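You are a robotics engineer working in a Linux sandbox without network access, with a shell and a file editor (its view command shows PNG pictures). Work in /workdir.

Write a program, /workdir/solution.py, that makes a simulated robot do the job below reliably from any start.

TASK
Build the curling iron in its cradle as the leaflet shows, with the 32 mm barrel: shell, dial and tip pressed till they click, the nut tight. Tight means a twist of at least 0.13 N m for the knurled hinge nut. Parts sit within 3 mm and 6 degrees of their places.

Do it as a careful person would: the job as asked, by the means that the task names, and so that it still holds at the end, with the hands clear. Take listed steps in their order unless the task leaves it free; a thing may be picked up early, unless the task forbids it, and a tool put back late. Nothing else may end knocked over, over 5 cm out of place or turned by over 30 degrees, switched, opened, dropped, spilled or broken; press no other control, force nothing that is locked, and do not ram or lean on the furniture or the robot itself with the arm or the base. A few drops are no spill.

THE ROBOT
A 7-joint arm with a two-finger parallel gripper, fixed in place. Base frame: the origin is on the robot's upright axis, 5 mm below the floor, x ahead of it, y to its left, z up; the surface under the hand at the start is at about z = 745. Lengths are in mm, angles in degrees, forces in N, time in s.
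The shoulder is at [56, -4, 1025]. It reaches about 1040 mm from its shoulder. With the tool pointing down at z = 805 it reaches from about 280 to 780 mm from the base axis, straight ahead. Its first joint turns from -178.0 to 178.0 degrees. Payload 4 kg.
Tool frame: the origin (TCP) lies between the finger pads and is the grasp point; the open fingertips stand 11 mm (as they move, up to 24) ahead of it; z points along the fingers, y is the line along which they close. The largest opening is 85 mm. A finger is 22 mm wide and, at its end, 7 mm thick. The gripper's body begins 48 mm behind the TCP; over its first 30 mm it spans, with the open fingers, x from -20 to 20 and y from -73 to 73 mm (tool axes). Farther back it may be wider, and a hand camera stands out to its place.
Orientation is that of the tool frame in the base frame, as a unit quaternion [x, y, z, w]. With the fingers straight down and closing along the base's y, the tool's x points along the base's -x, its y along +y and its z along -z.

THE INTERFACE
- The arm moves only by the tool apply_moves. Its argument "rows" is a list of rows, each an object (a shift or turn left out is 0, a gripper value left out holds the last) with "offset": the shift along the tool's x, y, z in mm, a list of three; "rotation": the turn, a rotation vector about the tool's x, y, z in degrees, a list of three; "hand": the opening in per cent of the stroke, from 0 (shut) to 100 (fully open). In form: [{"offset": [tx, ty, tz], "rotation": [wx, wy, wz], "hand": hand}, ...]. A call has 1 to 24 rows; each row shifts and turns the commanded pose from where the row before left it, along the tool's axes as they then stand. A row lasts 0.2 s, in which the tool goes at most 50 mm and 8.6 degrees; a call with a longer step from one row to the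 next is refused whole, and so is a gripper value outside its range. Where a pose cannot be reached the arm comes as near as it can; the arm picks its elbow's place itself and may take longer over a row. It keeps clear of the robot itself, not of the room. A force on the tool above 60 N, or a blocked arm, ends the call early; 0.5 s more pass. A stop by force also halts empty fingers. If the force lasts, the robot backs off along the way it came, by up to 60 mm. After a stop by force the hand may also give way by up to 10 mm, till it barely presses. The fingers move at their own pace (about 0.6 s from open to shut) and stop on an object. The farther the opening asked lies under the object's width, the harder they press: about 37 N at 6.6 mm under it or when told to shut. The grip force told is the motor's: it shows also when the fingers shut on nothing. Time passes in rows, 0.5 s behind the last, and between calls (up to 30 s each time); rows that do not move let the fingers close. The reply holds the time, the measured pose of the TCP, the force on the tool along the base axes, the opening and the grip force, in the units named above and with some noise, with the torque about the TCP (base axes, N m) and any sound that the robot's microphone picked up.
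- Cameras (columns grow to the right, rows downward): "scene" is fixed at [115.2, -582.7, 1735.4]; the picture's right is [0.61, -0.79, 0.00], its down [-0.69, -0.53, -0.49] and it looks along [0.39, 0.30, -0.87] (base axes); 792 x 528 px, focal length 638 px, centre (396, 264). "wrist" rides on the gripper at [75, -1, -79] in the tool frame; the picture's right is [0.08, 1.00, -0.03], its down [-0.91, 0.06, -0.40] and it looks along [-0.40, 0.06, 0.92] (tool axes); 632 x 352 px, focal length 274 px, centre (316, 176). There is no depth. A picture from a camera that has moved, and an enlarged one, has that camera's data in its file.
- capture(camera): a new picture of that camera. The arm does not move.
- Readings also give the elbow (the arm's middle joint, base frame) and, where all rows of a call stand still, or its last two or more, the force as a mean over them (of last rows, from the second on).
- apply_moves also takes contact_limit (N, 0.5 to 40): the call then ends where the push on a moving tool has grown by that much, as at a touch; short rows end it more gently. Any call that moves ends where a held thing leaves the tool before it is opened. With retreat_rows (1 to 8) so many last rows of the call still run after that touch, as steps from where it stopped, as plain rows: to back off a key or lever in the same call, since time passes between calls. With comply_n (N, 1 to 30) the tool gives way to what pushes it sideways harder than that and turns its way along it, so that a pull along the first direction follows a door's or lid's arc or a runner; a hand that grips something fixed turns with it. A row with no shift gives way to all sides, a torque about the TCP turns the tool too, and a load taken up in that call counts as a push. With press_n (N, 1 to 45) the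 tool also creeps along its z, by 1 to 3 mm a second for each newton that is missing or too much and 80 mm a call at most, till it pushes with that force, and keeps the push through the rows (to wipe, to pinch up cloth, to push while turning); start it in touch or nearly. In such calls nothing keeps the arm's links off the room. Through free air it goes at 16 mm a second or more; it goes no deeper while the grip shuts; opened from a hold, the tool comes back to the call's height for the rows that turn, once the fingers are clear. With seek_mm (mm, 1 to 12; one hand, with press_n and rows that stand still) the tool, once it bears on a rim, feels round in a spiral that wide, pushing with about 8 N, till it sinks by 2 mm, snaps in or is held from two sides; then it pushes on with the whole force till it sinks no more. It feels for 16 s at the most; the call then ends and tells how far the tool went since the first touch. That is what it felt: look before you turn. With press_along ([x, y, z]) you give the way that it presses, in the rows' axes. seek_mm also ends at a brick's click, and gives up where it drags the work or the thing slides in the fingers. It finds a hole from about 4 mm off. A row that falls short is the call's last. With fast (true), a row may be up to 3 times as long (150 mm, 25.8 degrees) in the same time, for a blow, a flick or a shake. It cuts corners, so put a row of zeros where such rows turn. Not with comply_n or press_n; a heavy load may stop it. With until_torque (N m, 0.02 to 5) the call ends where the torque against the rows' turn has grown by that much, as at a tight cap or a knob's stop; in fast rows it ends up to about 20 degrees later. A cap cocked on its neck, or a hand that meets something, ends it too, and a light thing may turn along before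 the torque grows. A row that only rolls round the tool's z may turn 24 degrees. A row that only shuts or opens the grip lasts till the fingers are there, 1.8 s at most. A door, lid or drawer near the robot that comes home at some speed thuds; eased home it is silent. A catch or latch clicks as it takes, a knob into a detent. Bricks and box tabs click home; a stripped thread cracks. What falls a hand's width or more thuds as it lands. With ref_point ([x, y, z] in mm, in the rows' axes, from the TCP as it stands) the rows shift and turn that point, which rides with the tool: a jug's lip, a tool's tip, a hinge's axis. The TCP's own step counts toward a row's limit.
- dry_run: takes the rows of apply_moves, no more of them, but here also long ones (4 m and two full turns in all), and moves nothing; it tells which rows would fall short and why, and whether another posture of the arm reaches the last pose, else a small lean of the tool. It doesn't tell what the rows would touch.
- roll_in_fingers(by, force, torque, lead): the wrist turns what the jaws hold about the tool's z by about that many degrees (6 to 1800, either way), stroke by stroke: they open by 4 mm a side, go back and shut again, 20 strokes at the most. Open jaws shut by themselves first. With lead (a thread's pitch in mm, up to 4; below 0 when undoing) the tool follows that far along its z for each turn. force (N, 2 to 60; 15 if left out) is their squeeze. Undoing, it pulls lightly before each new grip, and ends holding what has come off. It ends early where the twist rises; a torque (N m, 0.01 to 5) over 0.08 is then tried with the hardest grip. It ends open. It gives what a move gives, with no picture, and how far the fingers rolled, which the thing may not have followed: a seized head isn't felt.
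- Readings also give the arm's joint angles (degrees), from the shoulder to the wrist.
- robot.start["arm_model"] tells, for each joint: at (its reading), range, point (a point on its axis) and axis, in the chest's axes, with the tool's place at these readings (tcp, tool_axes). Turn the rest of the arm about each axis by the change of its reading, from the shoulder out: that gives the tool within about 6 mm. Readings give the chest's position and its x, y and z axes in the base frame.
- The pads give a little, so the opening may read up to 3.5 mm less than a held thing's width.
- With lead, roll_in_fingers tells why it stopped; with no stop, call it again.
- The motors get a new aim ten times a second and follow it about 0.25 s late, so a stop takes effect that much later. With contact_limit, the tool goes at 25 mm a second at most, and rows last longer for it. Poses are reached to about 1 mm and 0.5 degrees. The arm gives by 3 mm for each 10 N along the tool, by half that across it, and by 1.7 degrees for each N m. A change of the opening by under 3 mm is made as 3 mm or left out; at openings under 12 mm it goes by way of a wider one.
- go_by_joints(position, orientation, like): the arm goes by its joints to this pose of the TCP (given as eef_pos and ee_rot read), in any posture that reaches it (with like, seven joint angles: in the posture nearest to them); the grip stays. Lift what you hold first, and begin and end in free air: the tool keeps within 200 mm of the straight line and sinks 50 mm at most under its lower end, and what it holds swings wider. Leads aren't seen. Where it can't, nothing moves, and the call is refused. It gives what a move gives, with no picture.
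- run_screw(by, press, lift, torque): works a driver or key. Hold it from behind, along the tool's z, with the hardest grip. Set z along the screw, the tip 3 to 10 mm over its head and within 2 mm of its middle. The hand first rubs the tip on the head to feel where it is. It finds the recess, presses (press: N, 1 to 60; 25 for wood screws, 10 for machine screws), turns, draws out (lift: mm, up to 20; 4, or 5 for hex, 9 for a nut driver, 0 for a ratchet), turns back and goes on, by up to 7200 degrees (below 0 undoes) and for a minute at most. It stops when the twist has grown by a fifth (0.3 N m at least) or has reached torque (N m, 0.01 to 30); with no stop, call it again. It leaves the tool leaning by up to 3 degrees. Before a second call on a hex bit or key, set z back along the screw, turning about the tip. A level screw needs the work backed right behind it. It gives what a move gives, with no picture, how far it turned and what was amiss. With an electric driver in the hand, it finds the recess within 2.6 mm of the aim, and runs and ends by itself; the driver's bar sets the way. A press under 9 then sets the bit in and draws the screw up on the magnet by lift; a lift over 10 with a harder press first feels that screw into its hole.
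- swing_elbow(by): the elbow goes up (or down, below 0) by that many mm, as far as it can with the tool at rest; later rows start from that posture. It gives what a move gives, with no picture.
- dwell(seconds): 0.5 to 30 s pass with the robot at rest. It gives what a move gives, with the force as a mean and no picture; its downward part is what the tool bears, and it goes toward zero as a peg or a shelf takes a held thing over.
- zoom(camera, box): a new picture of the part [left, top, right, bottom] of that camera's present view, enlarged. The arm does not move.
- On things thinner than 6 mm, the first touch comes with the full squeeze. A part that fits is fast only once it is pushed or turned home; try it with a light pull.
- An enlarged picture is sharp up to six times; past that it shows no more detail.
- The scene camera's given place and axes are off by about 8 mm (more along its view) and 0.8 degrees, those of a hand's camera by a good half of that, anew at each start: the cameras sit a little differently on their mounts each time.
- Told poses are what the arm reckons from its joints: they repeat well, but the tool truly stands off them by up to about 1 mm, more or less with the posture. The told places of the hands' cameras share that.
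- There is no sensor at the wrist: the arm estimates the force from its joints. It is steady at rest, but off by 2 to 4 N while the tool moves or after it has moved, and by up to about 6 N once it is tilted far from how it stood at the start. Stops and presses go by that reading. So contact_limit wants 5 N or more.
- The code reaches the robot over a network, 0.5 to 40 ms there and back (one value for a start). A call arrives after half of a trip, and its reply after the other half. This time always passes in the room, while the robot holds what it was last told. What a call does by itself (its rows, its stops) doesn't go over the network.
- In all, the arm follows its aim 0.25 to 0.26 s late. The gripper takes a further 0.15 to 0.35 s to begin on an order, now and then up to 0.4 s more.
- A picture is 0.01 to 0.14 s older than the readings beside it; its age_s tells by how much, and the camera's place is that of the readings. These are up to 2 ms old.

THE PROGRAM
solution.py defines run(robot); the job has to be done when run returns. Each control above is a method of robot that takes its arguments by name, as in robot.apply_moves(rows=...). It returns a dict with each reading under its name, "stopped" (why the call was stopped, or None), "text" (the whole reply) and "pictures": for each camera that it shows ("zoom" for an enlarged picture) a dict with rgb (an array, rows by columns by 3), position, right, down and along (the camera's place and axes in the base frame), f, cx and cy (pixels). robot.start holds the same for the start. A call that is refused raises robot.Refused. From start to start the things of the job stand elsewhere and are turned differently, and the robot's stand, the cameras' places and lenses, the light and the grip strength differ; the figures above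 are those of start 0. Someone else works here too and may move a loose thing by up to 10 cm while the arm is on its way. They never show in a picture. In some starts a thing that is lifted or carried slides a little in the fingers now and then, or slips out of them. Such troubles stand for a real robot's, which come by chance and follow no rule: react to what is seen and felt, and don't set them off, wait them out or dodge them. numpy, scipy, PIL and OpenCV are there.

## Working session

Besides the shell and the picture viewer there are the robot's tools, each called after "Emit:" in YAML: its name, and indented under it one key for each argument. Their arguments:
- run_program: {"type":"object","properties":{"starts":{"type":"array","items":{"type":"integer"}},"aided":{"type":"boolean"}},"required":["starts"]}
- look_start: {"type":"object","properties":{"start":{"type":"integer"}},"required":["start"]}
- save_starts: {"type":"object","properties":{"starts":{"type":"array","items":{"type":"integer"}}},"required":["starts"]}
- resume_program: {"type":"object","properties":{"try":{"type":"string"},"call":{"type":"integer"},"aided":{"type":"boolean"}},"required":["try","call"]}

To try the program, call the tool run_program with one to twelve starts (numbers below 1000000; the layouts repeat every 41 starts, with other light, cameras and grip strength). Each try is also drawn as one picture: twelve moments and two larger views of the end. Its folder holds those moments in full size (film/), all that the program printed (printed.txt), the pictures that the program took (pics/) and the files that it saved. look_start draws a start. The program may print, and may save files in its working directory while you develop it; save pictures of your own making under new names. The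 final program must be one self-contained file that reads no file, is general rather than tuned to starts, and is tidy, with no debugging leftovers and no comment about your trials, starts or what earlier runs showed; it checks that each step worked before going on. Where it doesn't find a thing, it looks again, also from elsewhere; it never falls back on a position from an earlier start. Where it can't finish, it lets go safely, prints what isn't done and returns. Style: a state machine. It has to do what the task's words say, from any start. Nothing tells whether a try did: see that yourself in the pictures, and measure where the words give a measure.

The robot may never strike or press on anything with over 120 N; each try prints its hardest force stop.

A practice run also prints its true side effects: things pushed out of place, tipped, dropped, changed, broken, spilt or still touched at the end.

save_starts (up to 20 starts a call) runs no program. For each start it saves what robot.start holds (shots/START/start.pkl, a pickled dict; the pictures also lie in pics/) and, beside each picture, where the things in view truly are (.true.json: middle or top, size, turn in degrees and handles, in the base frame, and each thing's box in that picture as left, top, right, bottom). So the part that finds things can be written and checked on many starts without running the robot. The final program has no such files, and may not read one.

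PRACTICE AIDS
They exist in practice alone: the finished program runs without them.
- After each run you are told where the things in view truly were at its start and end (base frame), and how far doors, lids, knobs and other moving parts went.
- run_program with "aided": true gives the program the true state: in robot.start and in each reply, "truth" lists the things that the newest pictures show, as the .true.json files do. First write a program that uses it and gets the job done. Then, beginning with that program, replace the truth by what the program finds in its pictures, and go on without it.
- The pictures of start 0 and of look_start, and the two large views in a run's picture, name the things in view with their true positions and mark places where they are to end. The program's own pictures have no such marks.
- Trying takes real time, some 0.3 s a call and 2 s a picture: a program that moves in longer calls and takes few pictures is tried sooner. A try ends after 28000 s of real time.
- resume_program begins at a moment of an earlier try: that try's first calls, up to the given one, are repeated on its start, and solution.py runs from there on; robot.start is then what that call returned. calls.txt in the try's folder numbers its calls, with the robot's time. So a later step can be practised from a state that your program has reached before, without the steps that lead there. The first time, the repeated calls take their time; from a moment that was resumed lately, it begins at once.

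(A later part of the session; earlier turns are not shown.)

```bash
cd /workdir && cat src/job.py
```

```text
# ---------------------------------------------------------------- the job

NUT_TORQUE = .26    # N m; twice what counts as tight, since the arm only estimates it
PATIENCE = 7        # setbacks with one part before the job is given up


class Job:
    """A state machine: each state is a method that returns the next state, or raises Trouble."""

    def __init__(self, robot):
        self.arm = Arm(robot)
        self.bench = Bench(self.arm.kinematics)
        self.todo = list(STEPS)
        self.overview = []      # the newest shots of the whole table
        self.side = 1           # which way round the camera looked for them
        self.grasp = None       # how the part is, or is to be, taken
        self.held = None        # the pose of the held part in the tool frame
        self.goal = None        # the tool's pose at which the part is gripped, or is in its seat
        self.last_seen = self.arm.pose      # where to begin looking for a part that is gone
        self.failed = []        # grasps that went wrong
        self.missed = []        # poses at which the part wasn't, on a closer look
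        self.setbacks = 0
        self.faults = []        # parts that have shifted since they were put in

    @property
    def part(self):
        return self.todo[0]

    def next_part(self):
        self.todo.pop(0)
        self.setbacks, self.missed = 0, []

    def forget_part(self):
        self.last_seen = self.bench.at.pop(self.part)
        self.missed.append(self.last_seen)

    def run(self):
        state = self.find_cradle
        while state:
            try:
                state = state()
            except (Trouble, self.arm.robot.Refused) as trouble:
                print(f'{state.__name__}: {trouble}')
                self.setbacks += 1
                state = None if state == self.finish else self.recover if self.setbacks < PATIENCE + 3 else self.finish
        undone = ', '.join(part.name for part in STEPS if part in self.faults + self.todo)
        print(f'Not in place: {undone}.' if undone else 'The curling iron is built.')

    # ------------------------------------------------------------ moving and looking

    def load(self):
        """What rides with the tool, as (shape, pose in the tool frame)."""
        hand = [(hand_shape(round(self.arm.gap)), np.eye(4))]
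        return hand if self.held is None else hand + [(self.part.shape, self.held)]

    def travel(self, T):
        """Go to a pose over all that is in the way; gently, if something is held."""
        path = self.bench.route(self.arm.aim, T, self.load())
        if self.held is not None:
            path = [S for A, B in zip([self.arm.aim, *path], path) for S in straight(A, B, 22, 8)]
        self.arm.follow(path)
        self.arm.raise_elbow()

    def behind(self, shots, thing):
        """These shots, with all that may hide the thing in them."""
        hand, *held = [(shape, self.arm.pose @ T) for shape, T in self.load()]
        for shot in shots:
            shot.hiders = [hand] + (held if thing in self.bench.at else []) + self.bench.others(thing, COLUMN)
        return shots

    def close_ups(self, thing, T, margin=6, piece=None):
        return self.behind(self.arm.shots(apply(T, (piece or thing.shape).cloud), margin), thing)

    def overlook(self, radius, azimuth):
        """A picture from high above, with the camera looking sideways."""
        self.travel(self.arm.kinematics.from_polar((radius, azimuth, self.bench.table + 380, 90 * self.side, 0, 0)))
        return self.arm.shot()

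    def survey(self):
        """Pictures of the whole table, from the other side each time."""
        self.side = -self.side
        self.arm.shut()
        self.overview = [self.overlook(560, azimuth + 8 * self.side) for azimuth in range(65, -101, -15)]

    def chart(self, shots, corner=(-180, -1020), size=(1224, 1728)):
        for shot in shots:
            shot.cam = shot.told @ self.arm.camera_fix
            shot.hiders[1:] = [(LEAFLET.shape, self.bench.at[LEAFLET])] if LEAFLET in self.bench.at else []
        return Chart(shots, self.bench.table, corner, size)

    def locate(self, thing, chart):
        """Look at the likeliest places of a thing in enlarged pictures, and note where it is."""
        best, taken = Fit(None, thing.sure - .22, 0, None), self.bench.others(thing)
        for T in chart.candidates(thing, taken)[:3]:
            cloud = apply(T, thing.shape.cloud)
            views = [s for s in chart.shots if s.shows(cloud).any()]
            if views and best.share < thing.sure:
                view = max(views, key=lambda s: s.shows(cloud, 10).mean() / norm(s.cam[:3, 3] - cloud.mean(0)) ** .5)
                self.travel(view.hiders[0][1])
                fit = match(self.close_ups(thing, T, 35 if len(thing.flips) > 1 else 15), thing, thing.variants(T))
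                doubt = .15 * (sum(norm((fit.pose - K)[:3, 3]) < 6 for K in self.missed) + (tilt(fit.pose) > 20))
                if fit.share - doubt > best.share and not covered(thing, fit.pose, taken):
                    best = fit._replace(share=fit.share - doubt)
        if best.pose is not None:
            self.bench.note(thing, best.pose)
        return best.pose is not None

    def sight(self, poses):
        """Measure the part where it was last seen. Tells whether it lies there, in one of these poses."""
        part = self.part
        shots = self.close_ups(part, poses[0])
        fit = match(shots, part, poses)
        if fit.share > part.sure:
            self.bench.at[part] = by_pointer(shots[0], fit.pose) if part is DIAL and tilt(fit.pose) < 20 else fit.pose
        return fit.share > part.sure

    def sight_cradle(self):
        """Measure the cradle from this posture of the arm, and with it all that is built so far."""
        at = self.bench.at
        fit = refine(self.behind([self.arm.shot()], CRADLE), CRADLE.shape, at[CRADLE], (.7, .7, .5, 0, 0, .1))
        shift = fit.pose @ inv(at[CRADLE])
        for thing in [CRADLE, *(part for part in STEPS if part not in self.todo)]:
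            at[thing] = shift @ at[thing]

    def sight_host(self):
        """Measure what the held part goes onto."""
        part, T = self.part, self.bench.at[self.part.host]
        shape = part.peg or part.host.shape
        shots = self.close_ups(part.host, T, piece=part.peg)
        fit = refine(shots, shape, search(shots, shape, T, part.play), part.play)
        if fit.share > .7:
            self.bench.at[part.host] = fit.pose

    def sight_held(self):
        """Measure the part in the fingers. Tells how far it has slid there, as six numbers in the tool frame."""
        part = self.part
        shots, tool = self.close_ups(part, self.arm.pose @ self.held), self.arm.pose
        for shot in shots:
            shot.cam = shots[-1].cam
        T, pads, (roll, pitch), spin = tool @ self.held, tool @ flat(z=18), part.sag, .2 * (not part.round)
        fit = refine(shots, part.shape, T, (1, .3, 0, roll, pitch, spin), pads)
        T = search(shots, part.shape, T, (6, 0, 6, 24 * roll, 6, 0), pads)
        loose = refine(shots, part.shape, T, (3, .3, 3, 6 * roll, 3, spin), pads, widths=(2, 1.2, .6, .3))
        slid = change(tool @ self.held, loose.pose, pads)
        if loose.share > fit.share + .08 and (norm(slid[:3]) > 1.5 or norm(slid[3:]) > 2.5):
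            fit = loose
        else:
            slid = np.zeros(6)
        if fit.share < .5:
            raise Trouble(f'the {part.name} does not lie in the fingers as it should')
        self.held = inv(tool) @ (by_pointer(shots[0], fit.pose) if part is DIAL else fit.pose)
        return slid

    def sight_built(self, part):
        """Measure a part that is put in, from two sides. Tells whether it is in its place, and whether it lies flush."""
        at = self.bench.at
        outward = np.sign(at[CRADLE][:3, 1] @ (at[CRADLE][:3, 3] - self.arm.kinematics.column))
        middle = apply(inv(at[CRADLE]) @ self.seat(part), part.shape.cloud)[:, 0].mean()
        shots = []
        for x, y in ((-50, -62), (50, -12)):
            self.travel(at[CRADLE] @ down((middle + x, y * outward, 130), 90 * outward))
            if not shots:
                self.sight_cradle()
            shots += self.close_ups(part, self.seat(part))
        seat, turn = self.seat(part), 250 / norm(part.shape.hull).max()
        starts = [seat, search(shots, part.shape, seat, (3, 3, 6, 0, turn, 0))]
        fit = max((refine(shots, part.shape, T, (3, 3, 3, 1, 3, 2 * (not part.round))) for T in starts),
                  key=lambda fit: fit.share)
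        off, d = apply(fit.pose, part.shape.hull) - apply(seat, part.shape.hull), change(seat, fit.pose)
        placed = fit.share > part.sure - .1 and norm(off.mean(0)) < 3.3 and norm(d[3:]) < 6
        flush = placed and off[:, 2].max() < 2 and abs(d[4]) < 3
        at[part] = moved(seat, seat, d * (1, 1, 0, 0, 0, 1)) if placed else fit.pose
        return placed, flush

    def press_down(self, part, force):
        """Press on a part that is put in, with the shut fingers."""
        arm = self.arm
        arm.shut()
        above = raised(self.seat(part) @ down(part.top, 180), fingertips(0) + 14)
        self.travel(above)
        arm.line(raised(above, -18), step=1.6, contact_limit=6)
        if force > 6:
            arm.push(-Z, force)
        arm.line(raised(above, 30), step=9)

    def make_sit(self, part):
        """Look at a part that is put in, and press it down where it stands proud. Tells whether it is in its place."""
        placed, flush = self.sight_built(part)
        for force in (6, 6) if part is SWIVEL else (15, 35):
            if part.top and not flush and norm(change(self.seat(part), self.bench.at[part])[:2]) < 3:
                self.press_down(part, force)
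                placed, flush = self.sight_built(part)
        return placed

    def seat(self, part):
        return self.bench.at[part.host] @ pose(part.seat)

    def goal_for(self, held):
        """The tool's pose with the part in its seat; one that is the same all round goes in with the camera toward the tip."""
        seat = self.seat(self.part)
        if self.part in (BUTTON, NUT):
            seat = seat @ flat(yaw=180 - heading(inv(held)[:, 0]))
        return seat @ inv(held)

    def drawback(self, grasp):
        """What speaks against a grasp: that it went wrong before, or that the arm can't put the part in with it."""
        cost = 30 * sum(grasp is other for other in self.failed)
        if grasp.final:
            goal = self.goal_for(inv(grasp.tool))
            above = raised(goal, 70)
            cost += 60 * (self.bench.room(hand_shape(grasp.opening), above) < 14 or not self.bench.reaches(goal, above))
        return cost

    @property
    def way(self):
        return self.bench.at[self.part.host][:3, :3] @ self.part.way

    def short_of_goal(self, distance):
        return pose(-distance * self.way) @ self.goal

    @property
    def missing(self):
        """How far the held part still is from its seat."""
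        return (self.goal - self.arm.pose)[:3, 3] @ self.way

    @property
    def astray(self):
        """How far the tool is to the side of its way to the goal."""
        return (self.arm.pose - self.short_of_goal(self.missing))[:3, 3]

    @property
    def clicked(self):
        return 'snap' in self.arm.heard

    # ------------------------------------------------------------ states

    def find_cradle(self):
        arm, bench, k = self.arm, self.bench, self.arm.kinematics
        arm.line(raised(arm.aim, bench.table + 350 - arm.aim[2, 3]))
        arm.jump(k.from_polar((470, -20, bench.table + 350, -30, 0, 0)))
        self.survey()
        bench.at.pop(LEAFLET, None)
        chart = self.chart(self.overview, (100, -900), (900, 1260))
        for thing in (CRADLE, LEAFLET):
            found = chart.candidates(thing, bench.others(thing))
            if not found:
                raise Trouble(f'the {thing.name} is not in sight')
            bench.at[thing] = found[0]
        T = search(self.overview, CRADLE.shape, bench.at[CRADLE], (8, 8, 12, 0, 0, 1.5))
        bench.at[CRADLE] = refine(self.overview, CRADLE.shape, T, (9, 9, 9, 0, 0, 2), widths=(3, 2, 1)).pose
        return self.calibrate_camera

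    def calibrate_camera(self):
        arm, bench = self.arm, self.bench
        middle = apply(bench.at[CRADLE], (30, -25, 130))
        azimuth = heading(middle - arm.kinematics.column)
        arm.open(85)
        shots = []
        for spin, pitch in ((-145, 0), (-90, 22), (-90, -22), (-30, 0), (30, 0), (90, 22), (90, -22), (145, 0)):
            self.travel(down(middle, azimuth + spin, pitch))
            shots.append(arm.shot())
        T, fix, share = calibrate(shots, CRADLE.shape, bench.at[CRADLE], arm.camera_fix)
        if share < .6:
            raise Trouble('the cradle is not where it seemed to be')
        arm.camera_fix, bench.table = fix, T[2, 3]
        bench.note(CRADLE, T)
        arm.shut()
        return self.take_stock

    def take_stock(self):
        bench = self.bench
        T = bench.at.pop(LEAFLET)
        found = self.chart(self.overview, T[:2, 3] - 300, (600, 600)).candidates(LEAFLET, count=2)
        bench.note(LEAFLET, found[0] if found else T)
        for again in (False, True):
            missing = [thing for thing in PLAINEST_FIRST if thing not in bench.at]
            if missing:
                if again:
                    self.survey()
                chart = self.chart(self.overview)
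                for thing in missing:
                    self.locate(thing, chart)
        self.todo[-1:-1] = [spare for spare in SPARES if spare in bench.at and bench.off_lane(spare, bench.at[spare]) < 2]
        return self.approach

    def look_for_part(self):
        """Look round the place where the part was last, then over the whole table."""
        last = self.last_seen
        radius, azimuth, *_ = self.arm.kinematics.polar(down(last[:3, 3], 0))
        self.arm.shut()
        shots = [self.overlook(np.clip(radius, 350, 560), azimuth + turn * self.side) for turn in (-10, 5, 20)]
        if not self.locate(self.part, self.chart(shots, last[:2, 3] - 300, (600, 600))):
            self.survey()
            if not self.locate(self.part, self.chart(self.overview)):
                raise Trouble(f'the {self.part.name} is not in sight')
        return self.approach

    def approach(self):
        arm, bench, part = self.arm, self.bench, self.part
        if part not in bench.at:
            return self.look_for_part
        self.grasp = bench.grasp(part, bench.at[part], drawback=self.drawback)
        if not self.grasp:
            self.forget_part()
            raise Trouble(f'the {part.name} cannot be reached')
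        arm.open(self.grasp.opening)
        self.goal = bench.at[part] @ self.grasp.tool
        self.travel(backed(self.goal, 90))
        for near in (False, True):
            before = bench.at[part]
            if near:
                arm.line(backed(self.goal, 35), contact_limit=12)
            there = self.sight([before] if near else part.variants(before))
            if not there or norm(change(before, bench.at[part])[3:]) > 20:
                arm.line(backed(self.goal, 90))
                if there and self.setbacks < PATIENCE:
                    self.setbacks += .25
                    return self.approach
                self.forget_part()
                raise Trouble(f'the {part.name} is no longer where it was')
            self.goal = bench.at[part] @ self.grasp.tool
        return self.take

    def take(self):
        arm, part, grasp = self.arm, self.part, self.grasp
        arm.settle(backed(self.goal, 30), self.goal[:3, 2])
        free = arm.line(self.goal, contact_limit=10) or norm((self.goal - arm.pose)[:3, 3]) < 2
        if free:
            arm.shut()
        under, over = (3, 2) if grasp.final else (grasp.width / 2, 15)
        if not free or not -under < arm.gap - grasp.width < over:
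            self.failed.append(grasp)
            arm.open(grasp.opening)
            arm.line(backed(self.goal, 60))
            raise Trouble(f'the fingers did not get hold of the {part.name}')
        T = self.bench.at.pop(part)
        off = change(arm.pose, self.goal)
        self.held = pose(off[:3] * (1, 0, 1)) @ inv(self.goal) @ T
        if part in SPARES:
            return self.shift_aside
        arm.line(raised(arm.aim, 25), step=13)
        return self.carry if grasp.final and self.sits_well(self.sight_held()) else self.set_down

    def sits_well(self, slid):
        """Whether a part that slid so far in the fingers can still be put in."""
        return not slid.any() or self.part is not NUT and norm(slid[:3]) < 4 and norm(slid[3:]) < 6

    def shift_aside(self):
        """Slide a spare barrel out of the tip's lane, by no more than it takes."""
        arm, bench, spare = self.arm, self.bench, self.part
        tool, load = arm.aim, [(spare.shape, self.held), (hand_shape(self.grasp.opening), np.eye(4))]
        for distance, direction in product(range(6, 40, 3), range(0, 360, 15)):
            T = pose(distance * rot(direction * Z)[:, 0]) @ arm.aim
            if (bench.off_lane(spare, T @ self.held) > 6 and bench.reaches(T)
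                    and all(bench.room(shape, T @ K) > 3 for shape, K in load)):
                tool = T
                break
        bench.at[spare], self.held = tool @ self.held, None
        self.next_part()
        try:
            arm.line(raised(tool, 1), step=4, contact_limit=20)
        finally:
            arm.open(self.grasp.opening)
            arm.line(backed(arm.aim, 70), step=20)
        return self.approach

    def set_down(self):
        """Put the part on a free place of the table, to take it afresh."""
        arm, bench, part = self.arm, self.bench, self.part
        T = bench.free_place(part, self.held, arm.aim, self.grasp)
        tool = T @ inv(self.held)
        self.travel(raised(tool, 20))
        arm.line(raised(tool, -3), step=3, contact_limit=7)
        arm.open(self.grasp.opening)
        self.last_seen, self.held = T, None
        if tilt(T) < 1:
            bench.at[part] = T
        arm.line(backed(arm.aim, 60), step=12)
        self.setbacks += .5
        return self.inspect if self.setbacks < PATIENCE else self.finish

    def carry(self):
        self.goal = self.goal_for(self.held)
        self.travel(raised(self.short_of_goal(self.part.entry), 18))
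        if not self.sits_well(self.sight_held()):
            raise Trouble(f'the {self.part.name} slid in the fingers')
        self.sight_cradle()
        if self.part.play:
            self.sight_host()
        self.goal = self.goal_for(self.held)
        return self.insert

    def insert(self):
        """Ease the part in; where it bears on a rim, lift it and try again a little to the side and turned."""
        arm, part = self.arm, self.part
        grid = np.array(list(product(np.arange(-2.4, 2.5, .2), repeat=2))) @ across(self.way)
        chance, turns, clear = np.exp(-norm(grid) / .6), cycle((0, 1, -1, 0, 2, -2)), part.entry
        arm.heard = ''
        for _ in range(24):
            spot, turn = grid[chance.argmax()], next(turns) * part.slack * (clear < 20)
            start = moved(self.short_of_goal(clear), self.seat(part), (0, 0, 0, 0, 0, turn))
            arm.settle(pose(spot) @ start, self.way)
            arm.line(pose((clear + 4 - part.rest) * self.way) @ arm.aim, step=1.2, contact_limit=6)
            if part.rest + .8 < self.missing < 5:
                arm.push(self.way, 11)
            if self.missing < part.rest + 1.6:
                return getattr(self, part.fastening)
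            if self.missing < clear - 7:
                chance = np.exp(-norm(grid - spot) / .6)
            for tried, weight in ((self.astray, .85), (spot, .5)):
                chance *= 1 - weight * np.exp(-(norm(grid - tried) / .5) ** 4)
            clear = self.missing + 2.5
            arm.line(pose(-2.5 * self.way) @ arm.aim)
        arm.line(self.short_of_goal(part.entry + 3), step=5)
        raise Trouble(f'the {part.name} does not go in')

    def twist(self):
        """Work the button down its tight pin, turning it to and fro."""
        arm, pin = self.arm, self.goal @ self.held
        for _ in range(14):
            start, before, advance = arm.aim, self.missing, 1.5 * self.way - .5 * self.astray
            turns = enumerate((8, 16, 8, 0, -8, -16, -8, 0), 1)
            path = [pose(advance * i / 8) @ moved(start, pin, (0, 0, 0, 0, 0, turn)) for i, turn in turns]
            if not arm.follow(path, contact_limit=40) or self.missing < -.8 or before - .15 < self.missing < .3:
                break
        return self.release

    def press(self):
        for force in self.part.forces:
            if not self.clicked:
                self.arm.push(self.way, force)
        if self.part is not TIP:
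            return self.release
        if not self.clicked:
            self.arm.line(self.short_of_goal(TIP.entry + 3), step=3)
            raise Trouble('the tip does not click')
        return self.straighten

    def straighten(self):
        """Swing the barrel, which the nut drags along a little, back into line by its tip."""
        at = self.bench.at
        aside = (inv(at[CRADLE]) @ self.arm.pose @ self.held)[1, 3]
        swing = moved(np.eye(4), at[BARREL], (0, 0, 0, 0, 0, np.degrees(aside / -TIP.seat[0])))
        self.arm.line(swing @ self.arm.pose, step=1)
        self.goal, at[BARREL] = swing @ self.goal, swing @ at[BARREL]
        return self.release

    def lay(self):
        """Lower the clamp. It rolls in the fingers unfelt if its ring has caught on the stud, so look first."""
        self.sight_held()
        ring = apply(self.goal @ self.held, (0, 0, 0)) - self.seat(CLAMP)[:3, 3]
        if ring[2] > 2.8:
            self.arm.line(raised(self.arm.aim, 25), step=5)
            raise Trouble('the ring of the clamp missed the stud')
        self.arm.line(pose((self.missing + 2) * self.way) @ self.arm.aim, step=1.2, contact_limit=6)
        return self.release

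    def screw(self):
        """Turn the nut till a fresh grip with the full twist moves it no farther."""
        arm = self.arm
        for _ in range(9):
            reply = arm.call('roll_in_fingers', by=1800, force=20, torque=NUT_TORQUE, lead=1)
            arm.aim = arm.pose
            if 'torque asked for' in (reply['stopped'] or '') and reply['fingers rolled'] < 10:
                return self.release
        self.let_go()
        raise Trouble('the nut does not get tight')

    def let_go(self):
        arm = self.arm
        arm.line(arm.pose, step=3)
        arm.open(self.grasp.width + 8)
        self.bench.at[self.part], self.held = self.goal @ self.held, None
        arm.line(raised(arm.aim, 25), step=9)
        arm.line(raised(arm.aim, 35))

    def release(self):
        self.let_go()
        return self.check

    def check(self):
        """See that the part sits, or has clicked; if not, press it down from above."""
        part = self.part
        self.arm.shut()
        if part.fastening == 'press':
            for force in (30, 40):
                if not self.clicked:
                    self.press_down(part, force)
            self.sight_built(part)
            if not self.clicked:
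                raise Trouble(f'the {part.name} does not click')
        elif not self.make_sit(part):
            raise Trouble(f'the {part.name} does not sit as it should')
        self.next_part()
        return self.inspect

    def inspect(self):
        """Before the shell is closed, and at the end, see that earlier parts have not shifted."""
        if not self.todo:
            self.faults = [part for part in (UPPER, BARREL, CLAMP, SWIVEL, TIP) if not self.sight_built(part)[0]]
            return self.finish
        if self.part is UPPER:
            self.faults = [part for part in (BOARD, SWIVEL) if not self.make_sit(part)]
        return self.approach

    def recover(self):
        """After trouble: put down what is held, and look afresh."""
        arm = self.arm
        if self.held is not None:
            arm.rest()
            if arm.gap > self.grasp.width / 2:
                return self.set_down
            self.held, self.last_seen = None, arm.pose @ self.held
        if self.todo and self.part in SPARES and self.setbacks > 2:
            self.next_part()
        if self.setbacks >= PATIENCE or not self.todo:
            return self.finish
        if not self.bench.covered:
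            return self.find_cradle
        return self.approach

    def finish(self):
        arm = self.arm
        radius, azimuth, _, spin, _, _ = arm.kinematics.polar(arm.aim)
        self.travel(arm.kinematics.from_polar((420, azimuth, self.bench.table + 300, np.clip(spin, -120, 120), 0, 0)))


def run(robot):
    Job(robot).run()
```

```bash
cd /workdir && cat src/head.py src/parts.py src/arm.py
```

```text
"""Builds a curling iron in its cradle, part by part, in the order of the leaflet.

Lengths are in mm, angles in degrees, forces in N. A pose is a 4 x 4 matrix.
"""
from collections import namedtuple
from dataclasses import dataclass
from functools import cached_property, lru_cache
from itertools import chain, cycle, product

import cv2
import numpy as np
from scipy.optimize import least_squares
from scipy.spatial.transform import Rotation

# ---------------------------------------------------------------- poses

X, Y, Z = np.eye(3)


def rot(vector):
    return cv2.Rodrigues(np.radians(np.array(vector, float)))[0]


def rotvec(R):
    return Rotation.from_matrix(R).as_rotvec(degrees=True)


def pose(position=(0, 0, 0), R=np.eye(3)):
    T = np.eye(4)
    T[:3, 3], T[:3, :3] = position, R
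    return T


def flat(x=0, y=0, z=0, yaw=0):
    return pose((x, y, z), rot(yaw * Z))


def down(position, yaw, pitch=0, roll=0):
    """A tool pose with the fingers down and the camera's side toward the yaw."""
    return pose(position, rot(yaw * Z) @ rot(180 * X) @ rot(pitch * Y) @ rot(roll * X))


def inv(T):
    return pose(-T[:3, :3].T @ T[:3, 3], T[:3, :3].T)


def apply(T, points):
    return np.asarray(points, float) @ T[:3, :3].T + T[:3, 3]


def raised(T, height):
    return flat(z=height) @ T


def moved(T, frame, d):
    """T shifted and turned by the six numbers d along and about the frame's axes."""
    T = frame @ pose(d[:3], rot(d[3:])) @ inv(frame) @ T
    U, _, V = np.linalg.svd(T[:3, :3])
    return pose(T[:3, 3], U @ V)


def change(A, B, frame=None):
    """The six numbers that move A onto B, along and about the frame's axes."""
    frame = A if frame is None else frame
    D = inv(frame) @ B @ inv(A) @ frame
    return np.r_[D[:3, 3], rotvec(D[:3, :3])]


def straight(A, B, step, turn=8):
    """Poses from A to B, no more than a step and a turn apart."""
    d = change(A, B)
    n = max(1, int(np.ceil(norm(d[:3]) / step)), int(np.ceil(norm(d[3:]) / turn)))
    return [moved(A, A, d * (i + 1) / n) for i in range(n)]


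def heading(vector):
    return np.degrees(np.arctan2(vector[1], vector[0]))


def angle(a, b):
    return np.degrees(np.arctan2(norm(np.cross(a, b)), a @ b))


def tilt(T):
    return angle(T[:3, 2], Z)


def tipping(a, b):
    """The rotation vector of the least turn from the direction a to the direction b."""
    axis = np.cross(a, b)
    return axis * angle(a, b) / max(norm(axis), 1e-9)


def norm(v):
    return np.linalg.norm(v, axis=-1)


# A grip: where the fingertips go in the part's frame, the width there, and the headings that the camera may have.
Grip = namedtuple('Grip', 'point width yaws')
ALONG, ANY = (0, 180), tuple(sorted(range(0, 360, 15), key=lambda yaw: abs((yaw + 90) % 180 - 90)))


@dataclass(eq=False)
class Thing:
    name: str
    shape: Shape
    colours: list = ()      # (colour, point) that it shows from above
    sure: float = .74       # the share of its edges that a close picture meets at least
    axis: tuple = (0, 0, 0)     # about which it is round
    flips: tuple = (0,)     # turns at which it looks much the same from afar
    faces: tuple = ()       # (roll, pitch) of the other ways in which it may lie
    margin: float = 0       # room to keep from it beyond the usual

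    def spins(self, T):
        """Whether it looks the same from all sides at this pose."""
        return abs(T[2, :3] @ self.axis) > .9

    @property
    def round(self):
        return self.spins(np.eye(4))

    def middle(self, T):
        """The level frame under the middle of the thing at this pose."""
        hull = self.shape.hull
        return flat(*apply(T, (hull.min(0) + hull.max(0)) / 2)[:2], apply(T, hull)[:, 2].min(), heading(T[:, 0]))

    def resting(self, R, up):
        """Its pose on the ground at the origin, tipped from the orientation R till this direction of it points up."""
        T = pose(R=rot(tipping(R @ up, Z)) @ R)
        return pose(-self.middle(T)[:3, 3]) @ T

    def variants(self, T):
        """This pose, and the other ways in which the thing may lie at that place."""
        upright = T if tilt(T) < 20 else self.middle(T) @ self.resting(np.eye(3), Z)
        poses = [T] + [upright @ flat(yaw=yaw) for yaw in self.flips if yaw or upright is not T]
        small = norm(self.shape.hull).max() < 50
        for roll, pitch in self.faces:
            R = rot(pitch * Y) @ rot(roll * X)
            face = self.resting(R, R[2])
            step = 360 if self.spins(face) else 30 if small else 180
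            poses += [self.middle(T) @ flat(0, y, 0, yaw) @ face
                      for yaw in range(0, 360, step) for y in ((0,) if small else (-6, 6))]
        return poses


@dataclass(eq=False)
class Part(Thing):
    host: Thing = None      # what it goes onto
    seat: tuple = ()        # its place in the host's frame
    peg: Shape = None       # the piece of the host to aim by, where the rest is hidden
    play: tuple = (.8, .8, 0, 0, 0, .3)     # how far the host may have shifted and turned
    way: tuple = (0, 0, -1)     # the direction in which it goes to its seat
    entry: float = 12       # this far short of the seat it is still clear of everything
    rest: float = 0         # this far short of the seat the fastening takes over
    fastening: str = 'release'
    forces: tuple = (12, 20, 30, 40)    # the pushes that are tried till it clicks
    top: tuple = ()         # where the shut fingers may press it down
    slack: float = 0        # by how much to turn it where it doesn't go in
    sag: tuple = (0, 0)     # how far it may roll and pitch in the fingers
    grips: tuple = ()       # grips with which it can be put in
    handles: tuple = ()     # further grips, only to bring it to a better place
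    waist: tuple = ()       # the middle and the thickness at which a long part is taken when it lies on its side
    swings: tuple = ((40, 75), (35, 75), (50, 80), (30, 80), (55, 75), (20, 75))    # (lean, turn) to set it upright


def spots(colour, a, b, n):
    return [(colour, p) for p in np.linspace(a, b, n)]


def cross(colour, radius, z):
    return spots(colour, (-radius, 0, z), (radius, 0, z), 2) + spots(colour, (0, -radius, z), (0, radius, z), 2)


def barrel_looks(radius, collar):
    return barrel_shape(radius), (spots(BRASS, (-135, -8, 1.7 * radius), (-30, 8, 1.7 * radius), 5)
                                  + spots(collar, (-18.5, -7, 2 * radius), (-18.5, 7, 2 * radius), 5))


SHIFT = (1, 1, 0, 0, 0, 0)
CRADLE = Thing('cradle', cradle_shape(), spots(GREY, (-160, -25, 8), (190, -25, 8), 6))
LEAFLET = Thing('leaflet', leaflet_shape(), margin=10, colours=(
    spots(BLACK, (120, -68, 50), (180, -68, 50), 4) + spots(BLACK, (-30, -66, 55), (15, -72, 43), 4)))
COLUMN = Thing('robot', Shape().lathe((0, 0, 0), Z, [(0, 75), (400, 75)]), margin=10)
THIN_BARREL, THICK_BARREL = SPARES = [
    Part(f'{size} mm barrel', *barrel_looks(size / 2, collar),
         handles=[Grip((-60, 0, 5), size, ALONG), Grip((3, 0, 14), 21.8, ALONG), Grip((-110, 0, 5), size, ALONG)])
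    for size, collar in ((25, BLUE), (38, GREEN))]

LOWER = Part('lower shell', lower_shell_shape(), spots(BLACK, (-95, 0, 8), (80, 0, 8), 8),
             flips=ALONG, faces=((90, 0), (-90, 0), (180, 10)),
             host=CRADLE, seat=(84.5, 0, 16.8), play=(), entry=17, top=(0, 0, 8.35), slack=.2, sag=(0, .5),
             grips=[Grip((x, 0, 3), 36, ALONG) for x in (-8, -25, 10, -42)],
             handles=[Grip((-102.35, 0, 20), 6, ANY), Grip((35, 0, 3), 36, ALONG)],
             waist=((-8, 0, 8.5), 17), swings=[(0, 45)])
BARREL = Part('32 mm barrel', *barrel_looks(16, RED), faces=[(roll, 0) for roll in (60, -60, 115, -115, 180)],
              host=LOWER, seat=(-102.35, 0, .4), entry=48, top=(-30, 0, 32.5), slack=.9, sag=(0, .5),
              grips=[Grip((3, 0, 14), 21.8, (180,))], handles=[Grip((-60, 0, 5), 32, ALONG)],
              waist=((-60, 0, 16.5), 32), swings=[(20, 42)])
BOARD = Part('board', board_shape(),
             spots(GREEN, (-42, 0, 2), (42, 0, 2), 2) + spots(BLUE, (-30, -5, 16), (-30, 5, 16), 2) + [(BLACK, (2, 0, 18))],
             faces=((100, 0), (-100, 0)),
             host=LOWER, seat=(-.5, 0, 8.35), entry=13, top=(1.6, 0, 18.8), slack=.4, sag=(0, .5),
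             grips=[Grip((1.6, 0, 10.5), 17.4, ALONG)], handles=[Grip((-29.6, 0, 21), 6, ANY)],
             waist=((1.6, 0, 9.4), 18.8), swings=[(0, 45)])
SWIVEL = Part('swivel', swivel_shape(), spots(GREY, (-5, 0, 17), (35, 0, 17), 4),
              flips=(0, 90, 180, 270), faces=((90, 6), (0, -90)),
              host=LOWER, seat=(69.5, 0, 8.35), entry=13, top=(-6, 0, 17.6), slack=.9,
              grips=[Grip((0, 0, 10.2), 23.1, ALONG)],
              handles=[Grip((0, 0, 3), 23.1, (0, 180, 25, -25, 155, 205)), Grip((15.3, 0, 3), 51.3, (90, 270))])
BUTTON = Part('button', button_shape(), spots(RED, (0, 0, 6), (0, 0, 18), 2), axis=(0, 0, 1), faces=((101.5, 0), (180, 0)),
              host=BOARD, seat=(30.5, 0, 12.1), entry=11, rest=7, fastening='twist', top=(0, 0, 19),
              grips=[Grip((0, 0, 8), 11.8, ANY)])
UPPER = Part('upper shell', upper_shell_shape(), spots(BLACK, (-75, 9, 16), (75, 9, 16), 8),
             flips=ALONG, faces=((90, 0), (-90, 0), (180, 0)),
             host=LOWER, seat=(0, 0, 17.4), play=(), entry=31, rest=1.6, fastening='press', top=(2, 0, 17), slack=.2,
             grips=[Grip((x, 0, 2.5), 35.6, ALONG) for x in (0, -15, 15, -30)],
             handles=[Grip((0, 0, 2.5), 35.6, (15, -15, 165, 195, 30, -30, 150, 210))],
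             waist=((0, 0, 8.5), 17), swings=[(0, 45)])
DIAL = Part('dial', dial_shape(), cross(GREY, 7, 12), axis=(0, 0, 1), faces=((90, 0), (180, 0)),
            host=BOARD, seat=(-29.6, 0, 26.3), peg=dial_shaft(Shape(.7)), play=SHIFT,
            entry=13, rest=3, fastening='press', top=(0, 0, 14),
            grips=[Grip((0, 0, 2.5), 21.5, ANY)])
CLAMP = Part('clamp', clamp_shape(),
             spots(BLACK, (90, -44, 14), (175, -44, 14), 6) + spots(BRASS, (-130, 14, 14), (-30, 14, 14), 3), sure=.7,
             host=LOWER, seat=(-102.35, 0, 13), peg=stud(Shape(.7)), play=SHIFT,
             entry=34, rest=14, fastening='lay', sag=(.5, .5),
             grips=[Grip((62, -44, 2), 5.4, (180,))],
             handles=[Grip((62, -44, 2), 5.4, (0,)), Grip((100, -44, 2), 17, ALONG)])
NUT = Part('nut', nut_shape(), cross(BRASS, 7, 12), axis=(0, 0, 1), faces=((90, 0), (180, 0)),
           host=LOWER, seat=(-102.35, 0, 38.6), peg=stud(Shape(.7)), play=SHIFT,
           entry=14, rest=7, fastening='screw',
           grips=[Grip((0, 0, 4.5), 21.5, ANY)])
TIP = Part('tip', tip_shape(), cross(BLACK, 8, 20), sure=.72,
           axis=(1, 0, 0), flips=tuple(range(0, 360, 45)), faces=((0, 90), (0, -90)),
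           host=BARREL, seat=(-156.2, 0, .75), play=(.8, .5, 0, 0, 0, 2.5), way=(1, 0, 0),
           entry=14, rest=3, fastening='press', forces=(10, 15, 20, 25),
           grips=[Grip((0, 0, 6), 31.5, (0,))],
           handles=[Grip((0, 0, 6), 31.5, (180,)), Grip((0, 0, 6), 25.8, (90, 270))])

STEPS = [LOWER, BARREL, BOARD, SWIVEL, BUTTON, UPPER, DIAL, CLAMP, NUT, TIP]
PLAINEST_FIRST = [BARREL, THICK_BARREL, THIN_BARREL, BOARD, CLAMP, LOWER, UPPER, BUTTON, NUT, TIP, DIAL, SWIVEL]


# ---------------------------------------------------------------- the arm

class Trouble(Exception):
    """A step didn't go as it should."""


class Kinematics:
    """The arm's joints, to tell beforehand which poses it reaches with its elbow up."""

    def __init__(self, start):
        model = start['arm_model']
        chest = pose(start['chest position'], np.array(start['chest axes']).T)
        self.at, self.range = np.array(model['at']), np.array(model['range'])
        self.points = apply(chest, model['point'])
        self.axes = np.array(model['axis']) @ chest[:3, :3].T
        self.axes /= norm(self.axes)[:, None]
        self.tool = chest @ pose(model['tcp'], Rotation.from_matrix(np.array(model['tool_axes']).T).as_matrix())
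        self.column = self.points[0] * (1, 1, 0)
        self.wrist = (self.tool[:3, 3] - self.points[5]) @ self.tool[:3, 2]

    def forward(self, joints):
        T, points, axes = np.eye(4), [], []
        for point, axis, turn in zip(self.points, self.axes, joints - self.at):
            points.append(apply(T, point))
            axes.append(T[:3, :3] @ axis)
            R = rot(axis * turn)
            T = T @ pose(point - R @ point, R)
        return T @ self.tool, np.array(points), np.array(axes)

    def joints(self, T):
        """Joint angles for this pose with room to spare, or None."""
        _, azimuth, _, spin, _, _ = self.polar(T)
        q, ease = np.array([azimuth, 35, 0, 70, 0, 75, spin]), np.array([1, 1, .2, 1, 1, 1, 1])
        for _ in range(40):
            F, points, axes = self.forward(q)
            error = np.r_[T[:3, 3] - F[:3, 3], 5 * rotvec(T[:3, :3] @ F[:3, :3].T)]
            if norm(error) < .2:
                spare = np.minimum(q - self.range[:, 0], self.range[:, 1] - q)
                return q if spare.min() > 4 and spare[6] > 20 and q[3] > 22 else None
            J = np.vstack([np.cross(axes, F[:3, 3] - points).T, 286 * axes.T])
            step = ease * (J.T @ np.linalg.solve((J * ease) @ J.T + 25 * np.eye(6), error))
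            q = q + np.degrees(step) * min(1, .4 / abs(step).max())
        return None

    def polar(self, T):
        """A pose as the wrist's radius and azimuth, the TCP's height, and the hand's spin and two leans."""
        wrist = T[:3, 3] - self.wrist * T[:3, 2] - self.column
        R = rot(-heading(wrist) * Z) @ T[:3, :3] @ rot(180 * X)
        lean = tipping(Z, R[:, 2])
        return np.array([norm(wrist[:2]), heading(wrist), T[2, 3], heading(rot(-lean) @ R[:, 0]), *lean[:2]])

    def from_polar(self, c):
        radius, azimuth, height, spin, *lean = c
        R = rot(azimuth * Z) @ rot((*lean, 0)) @ rot(spin * Z) @ rot(180 * X)
        position = self.column + radius * rot(azimuth * Z)[:, 0] + self.wrist * R[:, 2]
        return pose((*position[:2], height), R)

    def arc(self, A, B):
        """Poses from A to B, a row apart, round the robot's column and within the last joint's range."""
        a, b = self.polar(A), self.polar(B)
        radius, azimuth, height, spin, *lean = b - a
        way = norm([radius, np.radians(azimuth) * (max(a[0], b[0]) + 100), height]) + 5 * norm(lean)
        turn = abs(azimuth + spin) + norm(lean)
        n = max(1, int(np.ceil(way / 44)), int(np.ceil(turn / 8)))
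        return [self.from_polar(a + (b - a) * (i + 1) / n) for i in range(n)]


class Arm:
    """The robot's controls in the base frame. `aim` is the pose that the arm was last told."""

    def __init__(self, robot):
        self.robot, self.heard = robot, ''
        self._read(robot.start)
        self.aim = self.pose
        self.kinematics = Kinematics(robot.start)
        picture = robot.start['pictures']['wrist']
        self.lens = dict(picture, rgb=np.zeros_like(picture['rgb']))
        self.mount, self.camera_fix = inv(self.pose) @ camera_of(picture), np.eye(4)

    def _read(self, reply):
        self.reply, self.at_rest = reply, False
        self.pose = pose(reply['eef_pos'], Rotation.from_quat(reply['ee_rot']).as_matrix())

    def call(self, name, **arguments):
        reply = getattr(self.robot, name)(**arguments)
        if name not in ('capture', 'zoom'):
            self._read(reply)
            self.heard += reply['text']
        return reply

    def rest(self):
        if not self.at_rest:
            self.call('dwell', seconds=.6)
            self.at_rest = True

    @property
    def gap(self):
        return self.reply['finger_gap']

    def follow(self, poses, **options):
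        """Pass through these poses, a row each. Tells whether the arm came to the end without a touch."""
        for i in range(0, len(poses), 24):
            path = [self.aim, *poses[i:i + 24]]
            steps = [change(A, B) for A, B in zip(path, path[1:])]
            rows = [{'offset': d[:3].tolist(), 'rotation': d[3:].tolist()} for d in steps]
            reply = self.call('apply_moves', rows=rows, **options)
            if 'as much as was asked' in (reply['stopped'] or ''):
                self.aim = self._stopped_at(path)
                return False
            if reply['stopped'] or 'out of reach' in reply['text']:
                self.aim = self.pose
                raise Trouble(reply['stopped'] or 'out of reach')
            self.aim = path[-1]
        off = change(self.aim, self.pose)
        if 'contact_limit' not in options:
            self.aim = moved(self.aim, self.aim, off * (.5 if norm(off[:3]) < 1.2 else .9))
        return True

    def _stopped_at(self, path):
        """Where a stop leaves the aim: on a straight path, as far along it as the tool got."""
        start, way = path[0][:3, 3], path[-1][:3, 3] - path[0][:3, 3]
        if norm(change(path[0], path[-1])[3:]) > 1 or norm(way) < .1:
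            return self.pose
        return pose(start + way * ((self.pose[:3, 3] - start) @ way) / (way @ way), path[-1][:3, :3])

    def line(self, T, step=44, **options):
        return self.follow(straight(self.aim, T, step), **options)

    def settle(self, T, way):
        """Go to a pose, and take up what the readings show it to be off across the way."""
        for tolerance in (.25, .3, .35, .4, .5):
            self.line(T)
            if norm(np.cross(way, (T - self.pose)[:3, 3])) < tolerance:
                break

    def push(self, direction, force):
        """Push till the force is reached, and ease off there."""
        return not self.line(pose(direction * (12 + .6 * force)) @ self.aim, step=1.6, contact_limit=force)

    def raise_elbow(self):
        if abs(self.reply['joint angles'][2]) > 28:
            self.call('swing_elbow', by=300)

    def jump(self, T):
        """Go to a pose by the joints, into the posture with the elbow up."""
        self.call('go_by_joints', position=T[:3, 3].tolist(), like=self.kinematics.joints(T).tolist(),
                  orientation=Rotation.from_matrix(T[:3, :3]).as_quat().tolist())
        self.aim = T

    def open(self, gap):
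        self.call('apply_moves', rows=[{'hand': min(100, gap / .85)}])

    def shut(self):
        self.open(0)

    def view(self, T):
        """The empty picture that the hand's camera would have at this pose of the tool."""
        camera = T @ self.mount
        axes = dict(zip(('right', 'down', 'along', 'position'), camera[:3].T))
        return Shot(dict(self.lens, **axes), self.camera_fix, [(hand_shape(round(self.gap)), T)])

    def shot(self, box=None):
        """A picture of the hand's camera, whole or of a box in it. Its data tell the tool's pose best."""
        self.rest()
        if box is None:
            picture = self.call('capture', camera='wrist')['pictures']['wrist']
        else:
            picture = self.call('zoom', camera='wrist', box=[int(b) for b in box])['pictures']['zoom']
        self.pose = camera_of(picture) @ inv(self.mount)
        return Shot(picture, self.camera_fix, [(hand_shape(round(self.gap)), self.pose)])

    def shots(self, points, margin=6, most=3):
        """Enlarged pictures that together show these points, as far as they are in view."""
        view = self.view(self.pose)
        points = np.vstack([points + margin * k * axis for axis in (X, Y) for k in (-1, 1)])
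        uv = view.project(points)
        uv = uv[(uv > -20).all(1) & (uv < view.size + 20).all(1)]
        if not len(uv):
            return []
        uv = np.clip(uv, 0, view.size)
        long_side = np.argmax(np.ptp(uv, axis=0) / view.size)
        count = int(np.clip(np.ceil(2.6 * np.ptp(uv[:, long_side]) / view.size[long_side]), 1, most))
        cuts = np.linspace(uv[:, long_side].min(), uv[:, long_side].max(), count + 1)
        shots = []
        for lo, hi in zip(cuts, cuts[1:]):
            part = uv[(uv[:, long_side] > lo - 8) & (uv[:, long_side] < hi + 8)]
            if len(part):
                size = view.size * np.clip((np.ptp(part, axis=0) / view.size).max(), .2, 1)
                corner = np.clip((part.min(0) + part.max(0) - size) / 2, 0, view.size - size)
                shots.append(self.shot([*corner, *(corner + size)]))
        return shots
```

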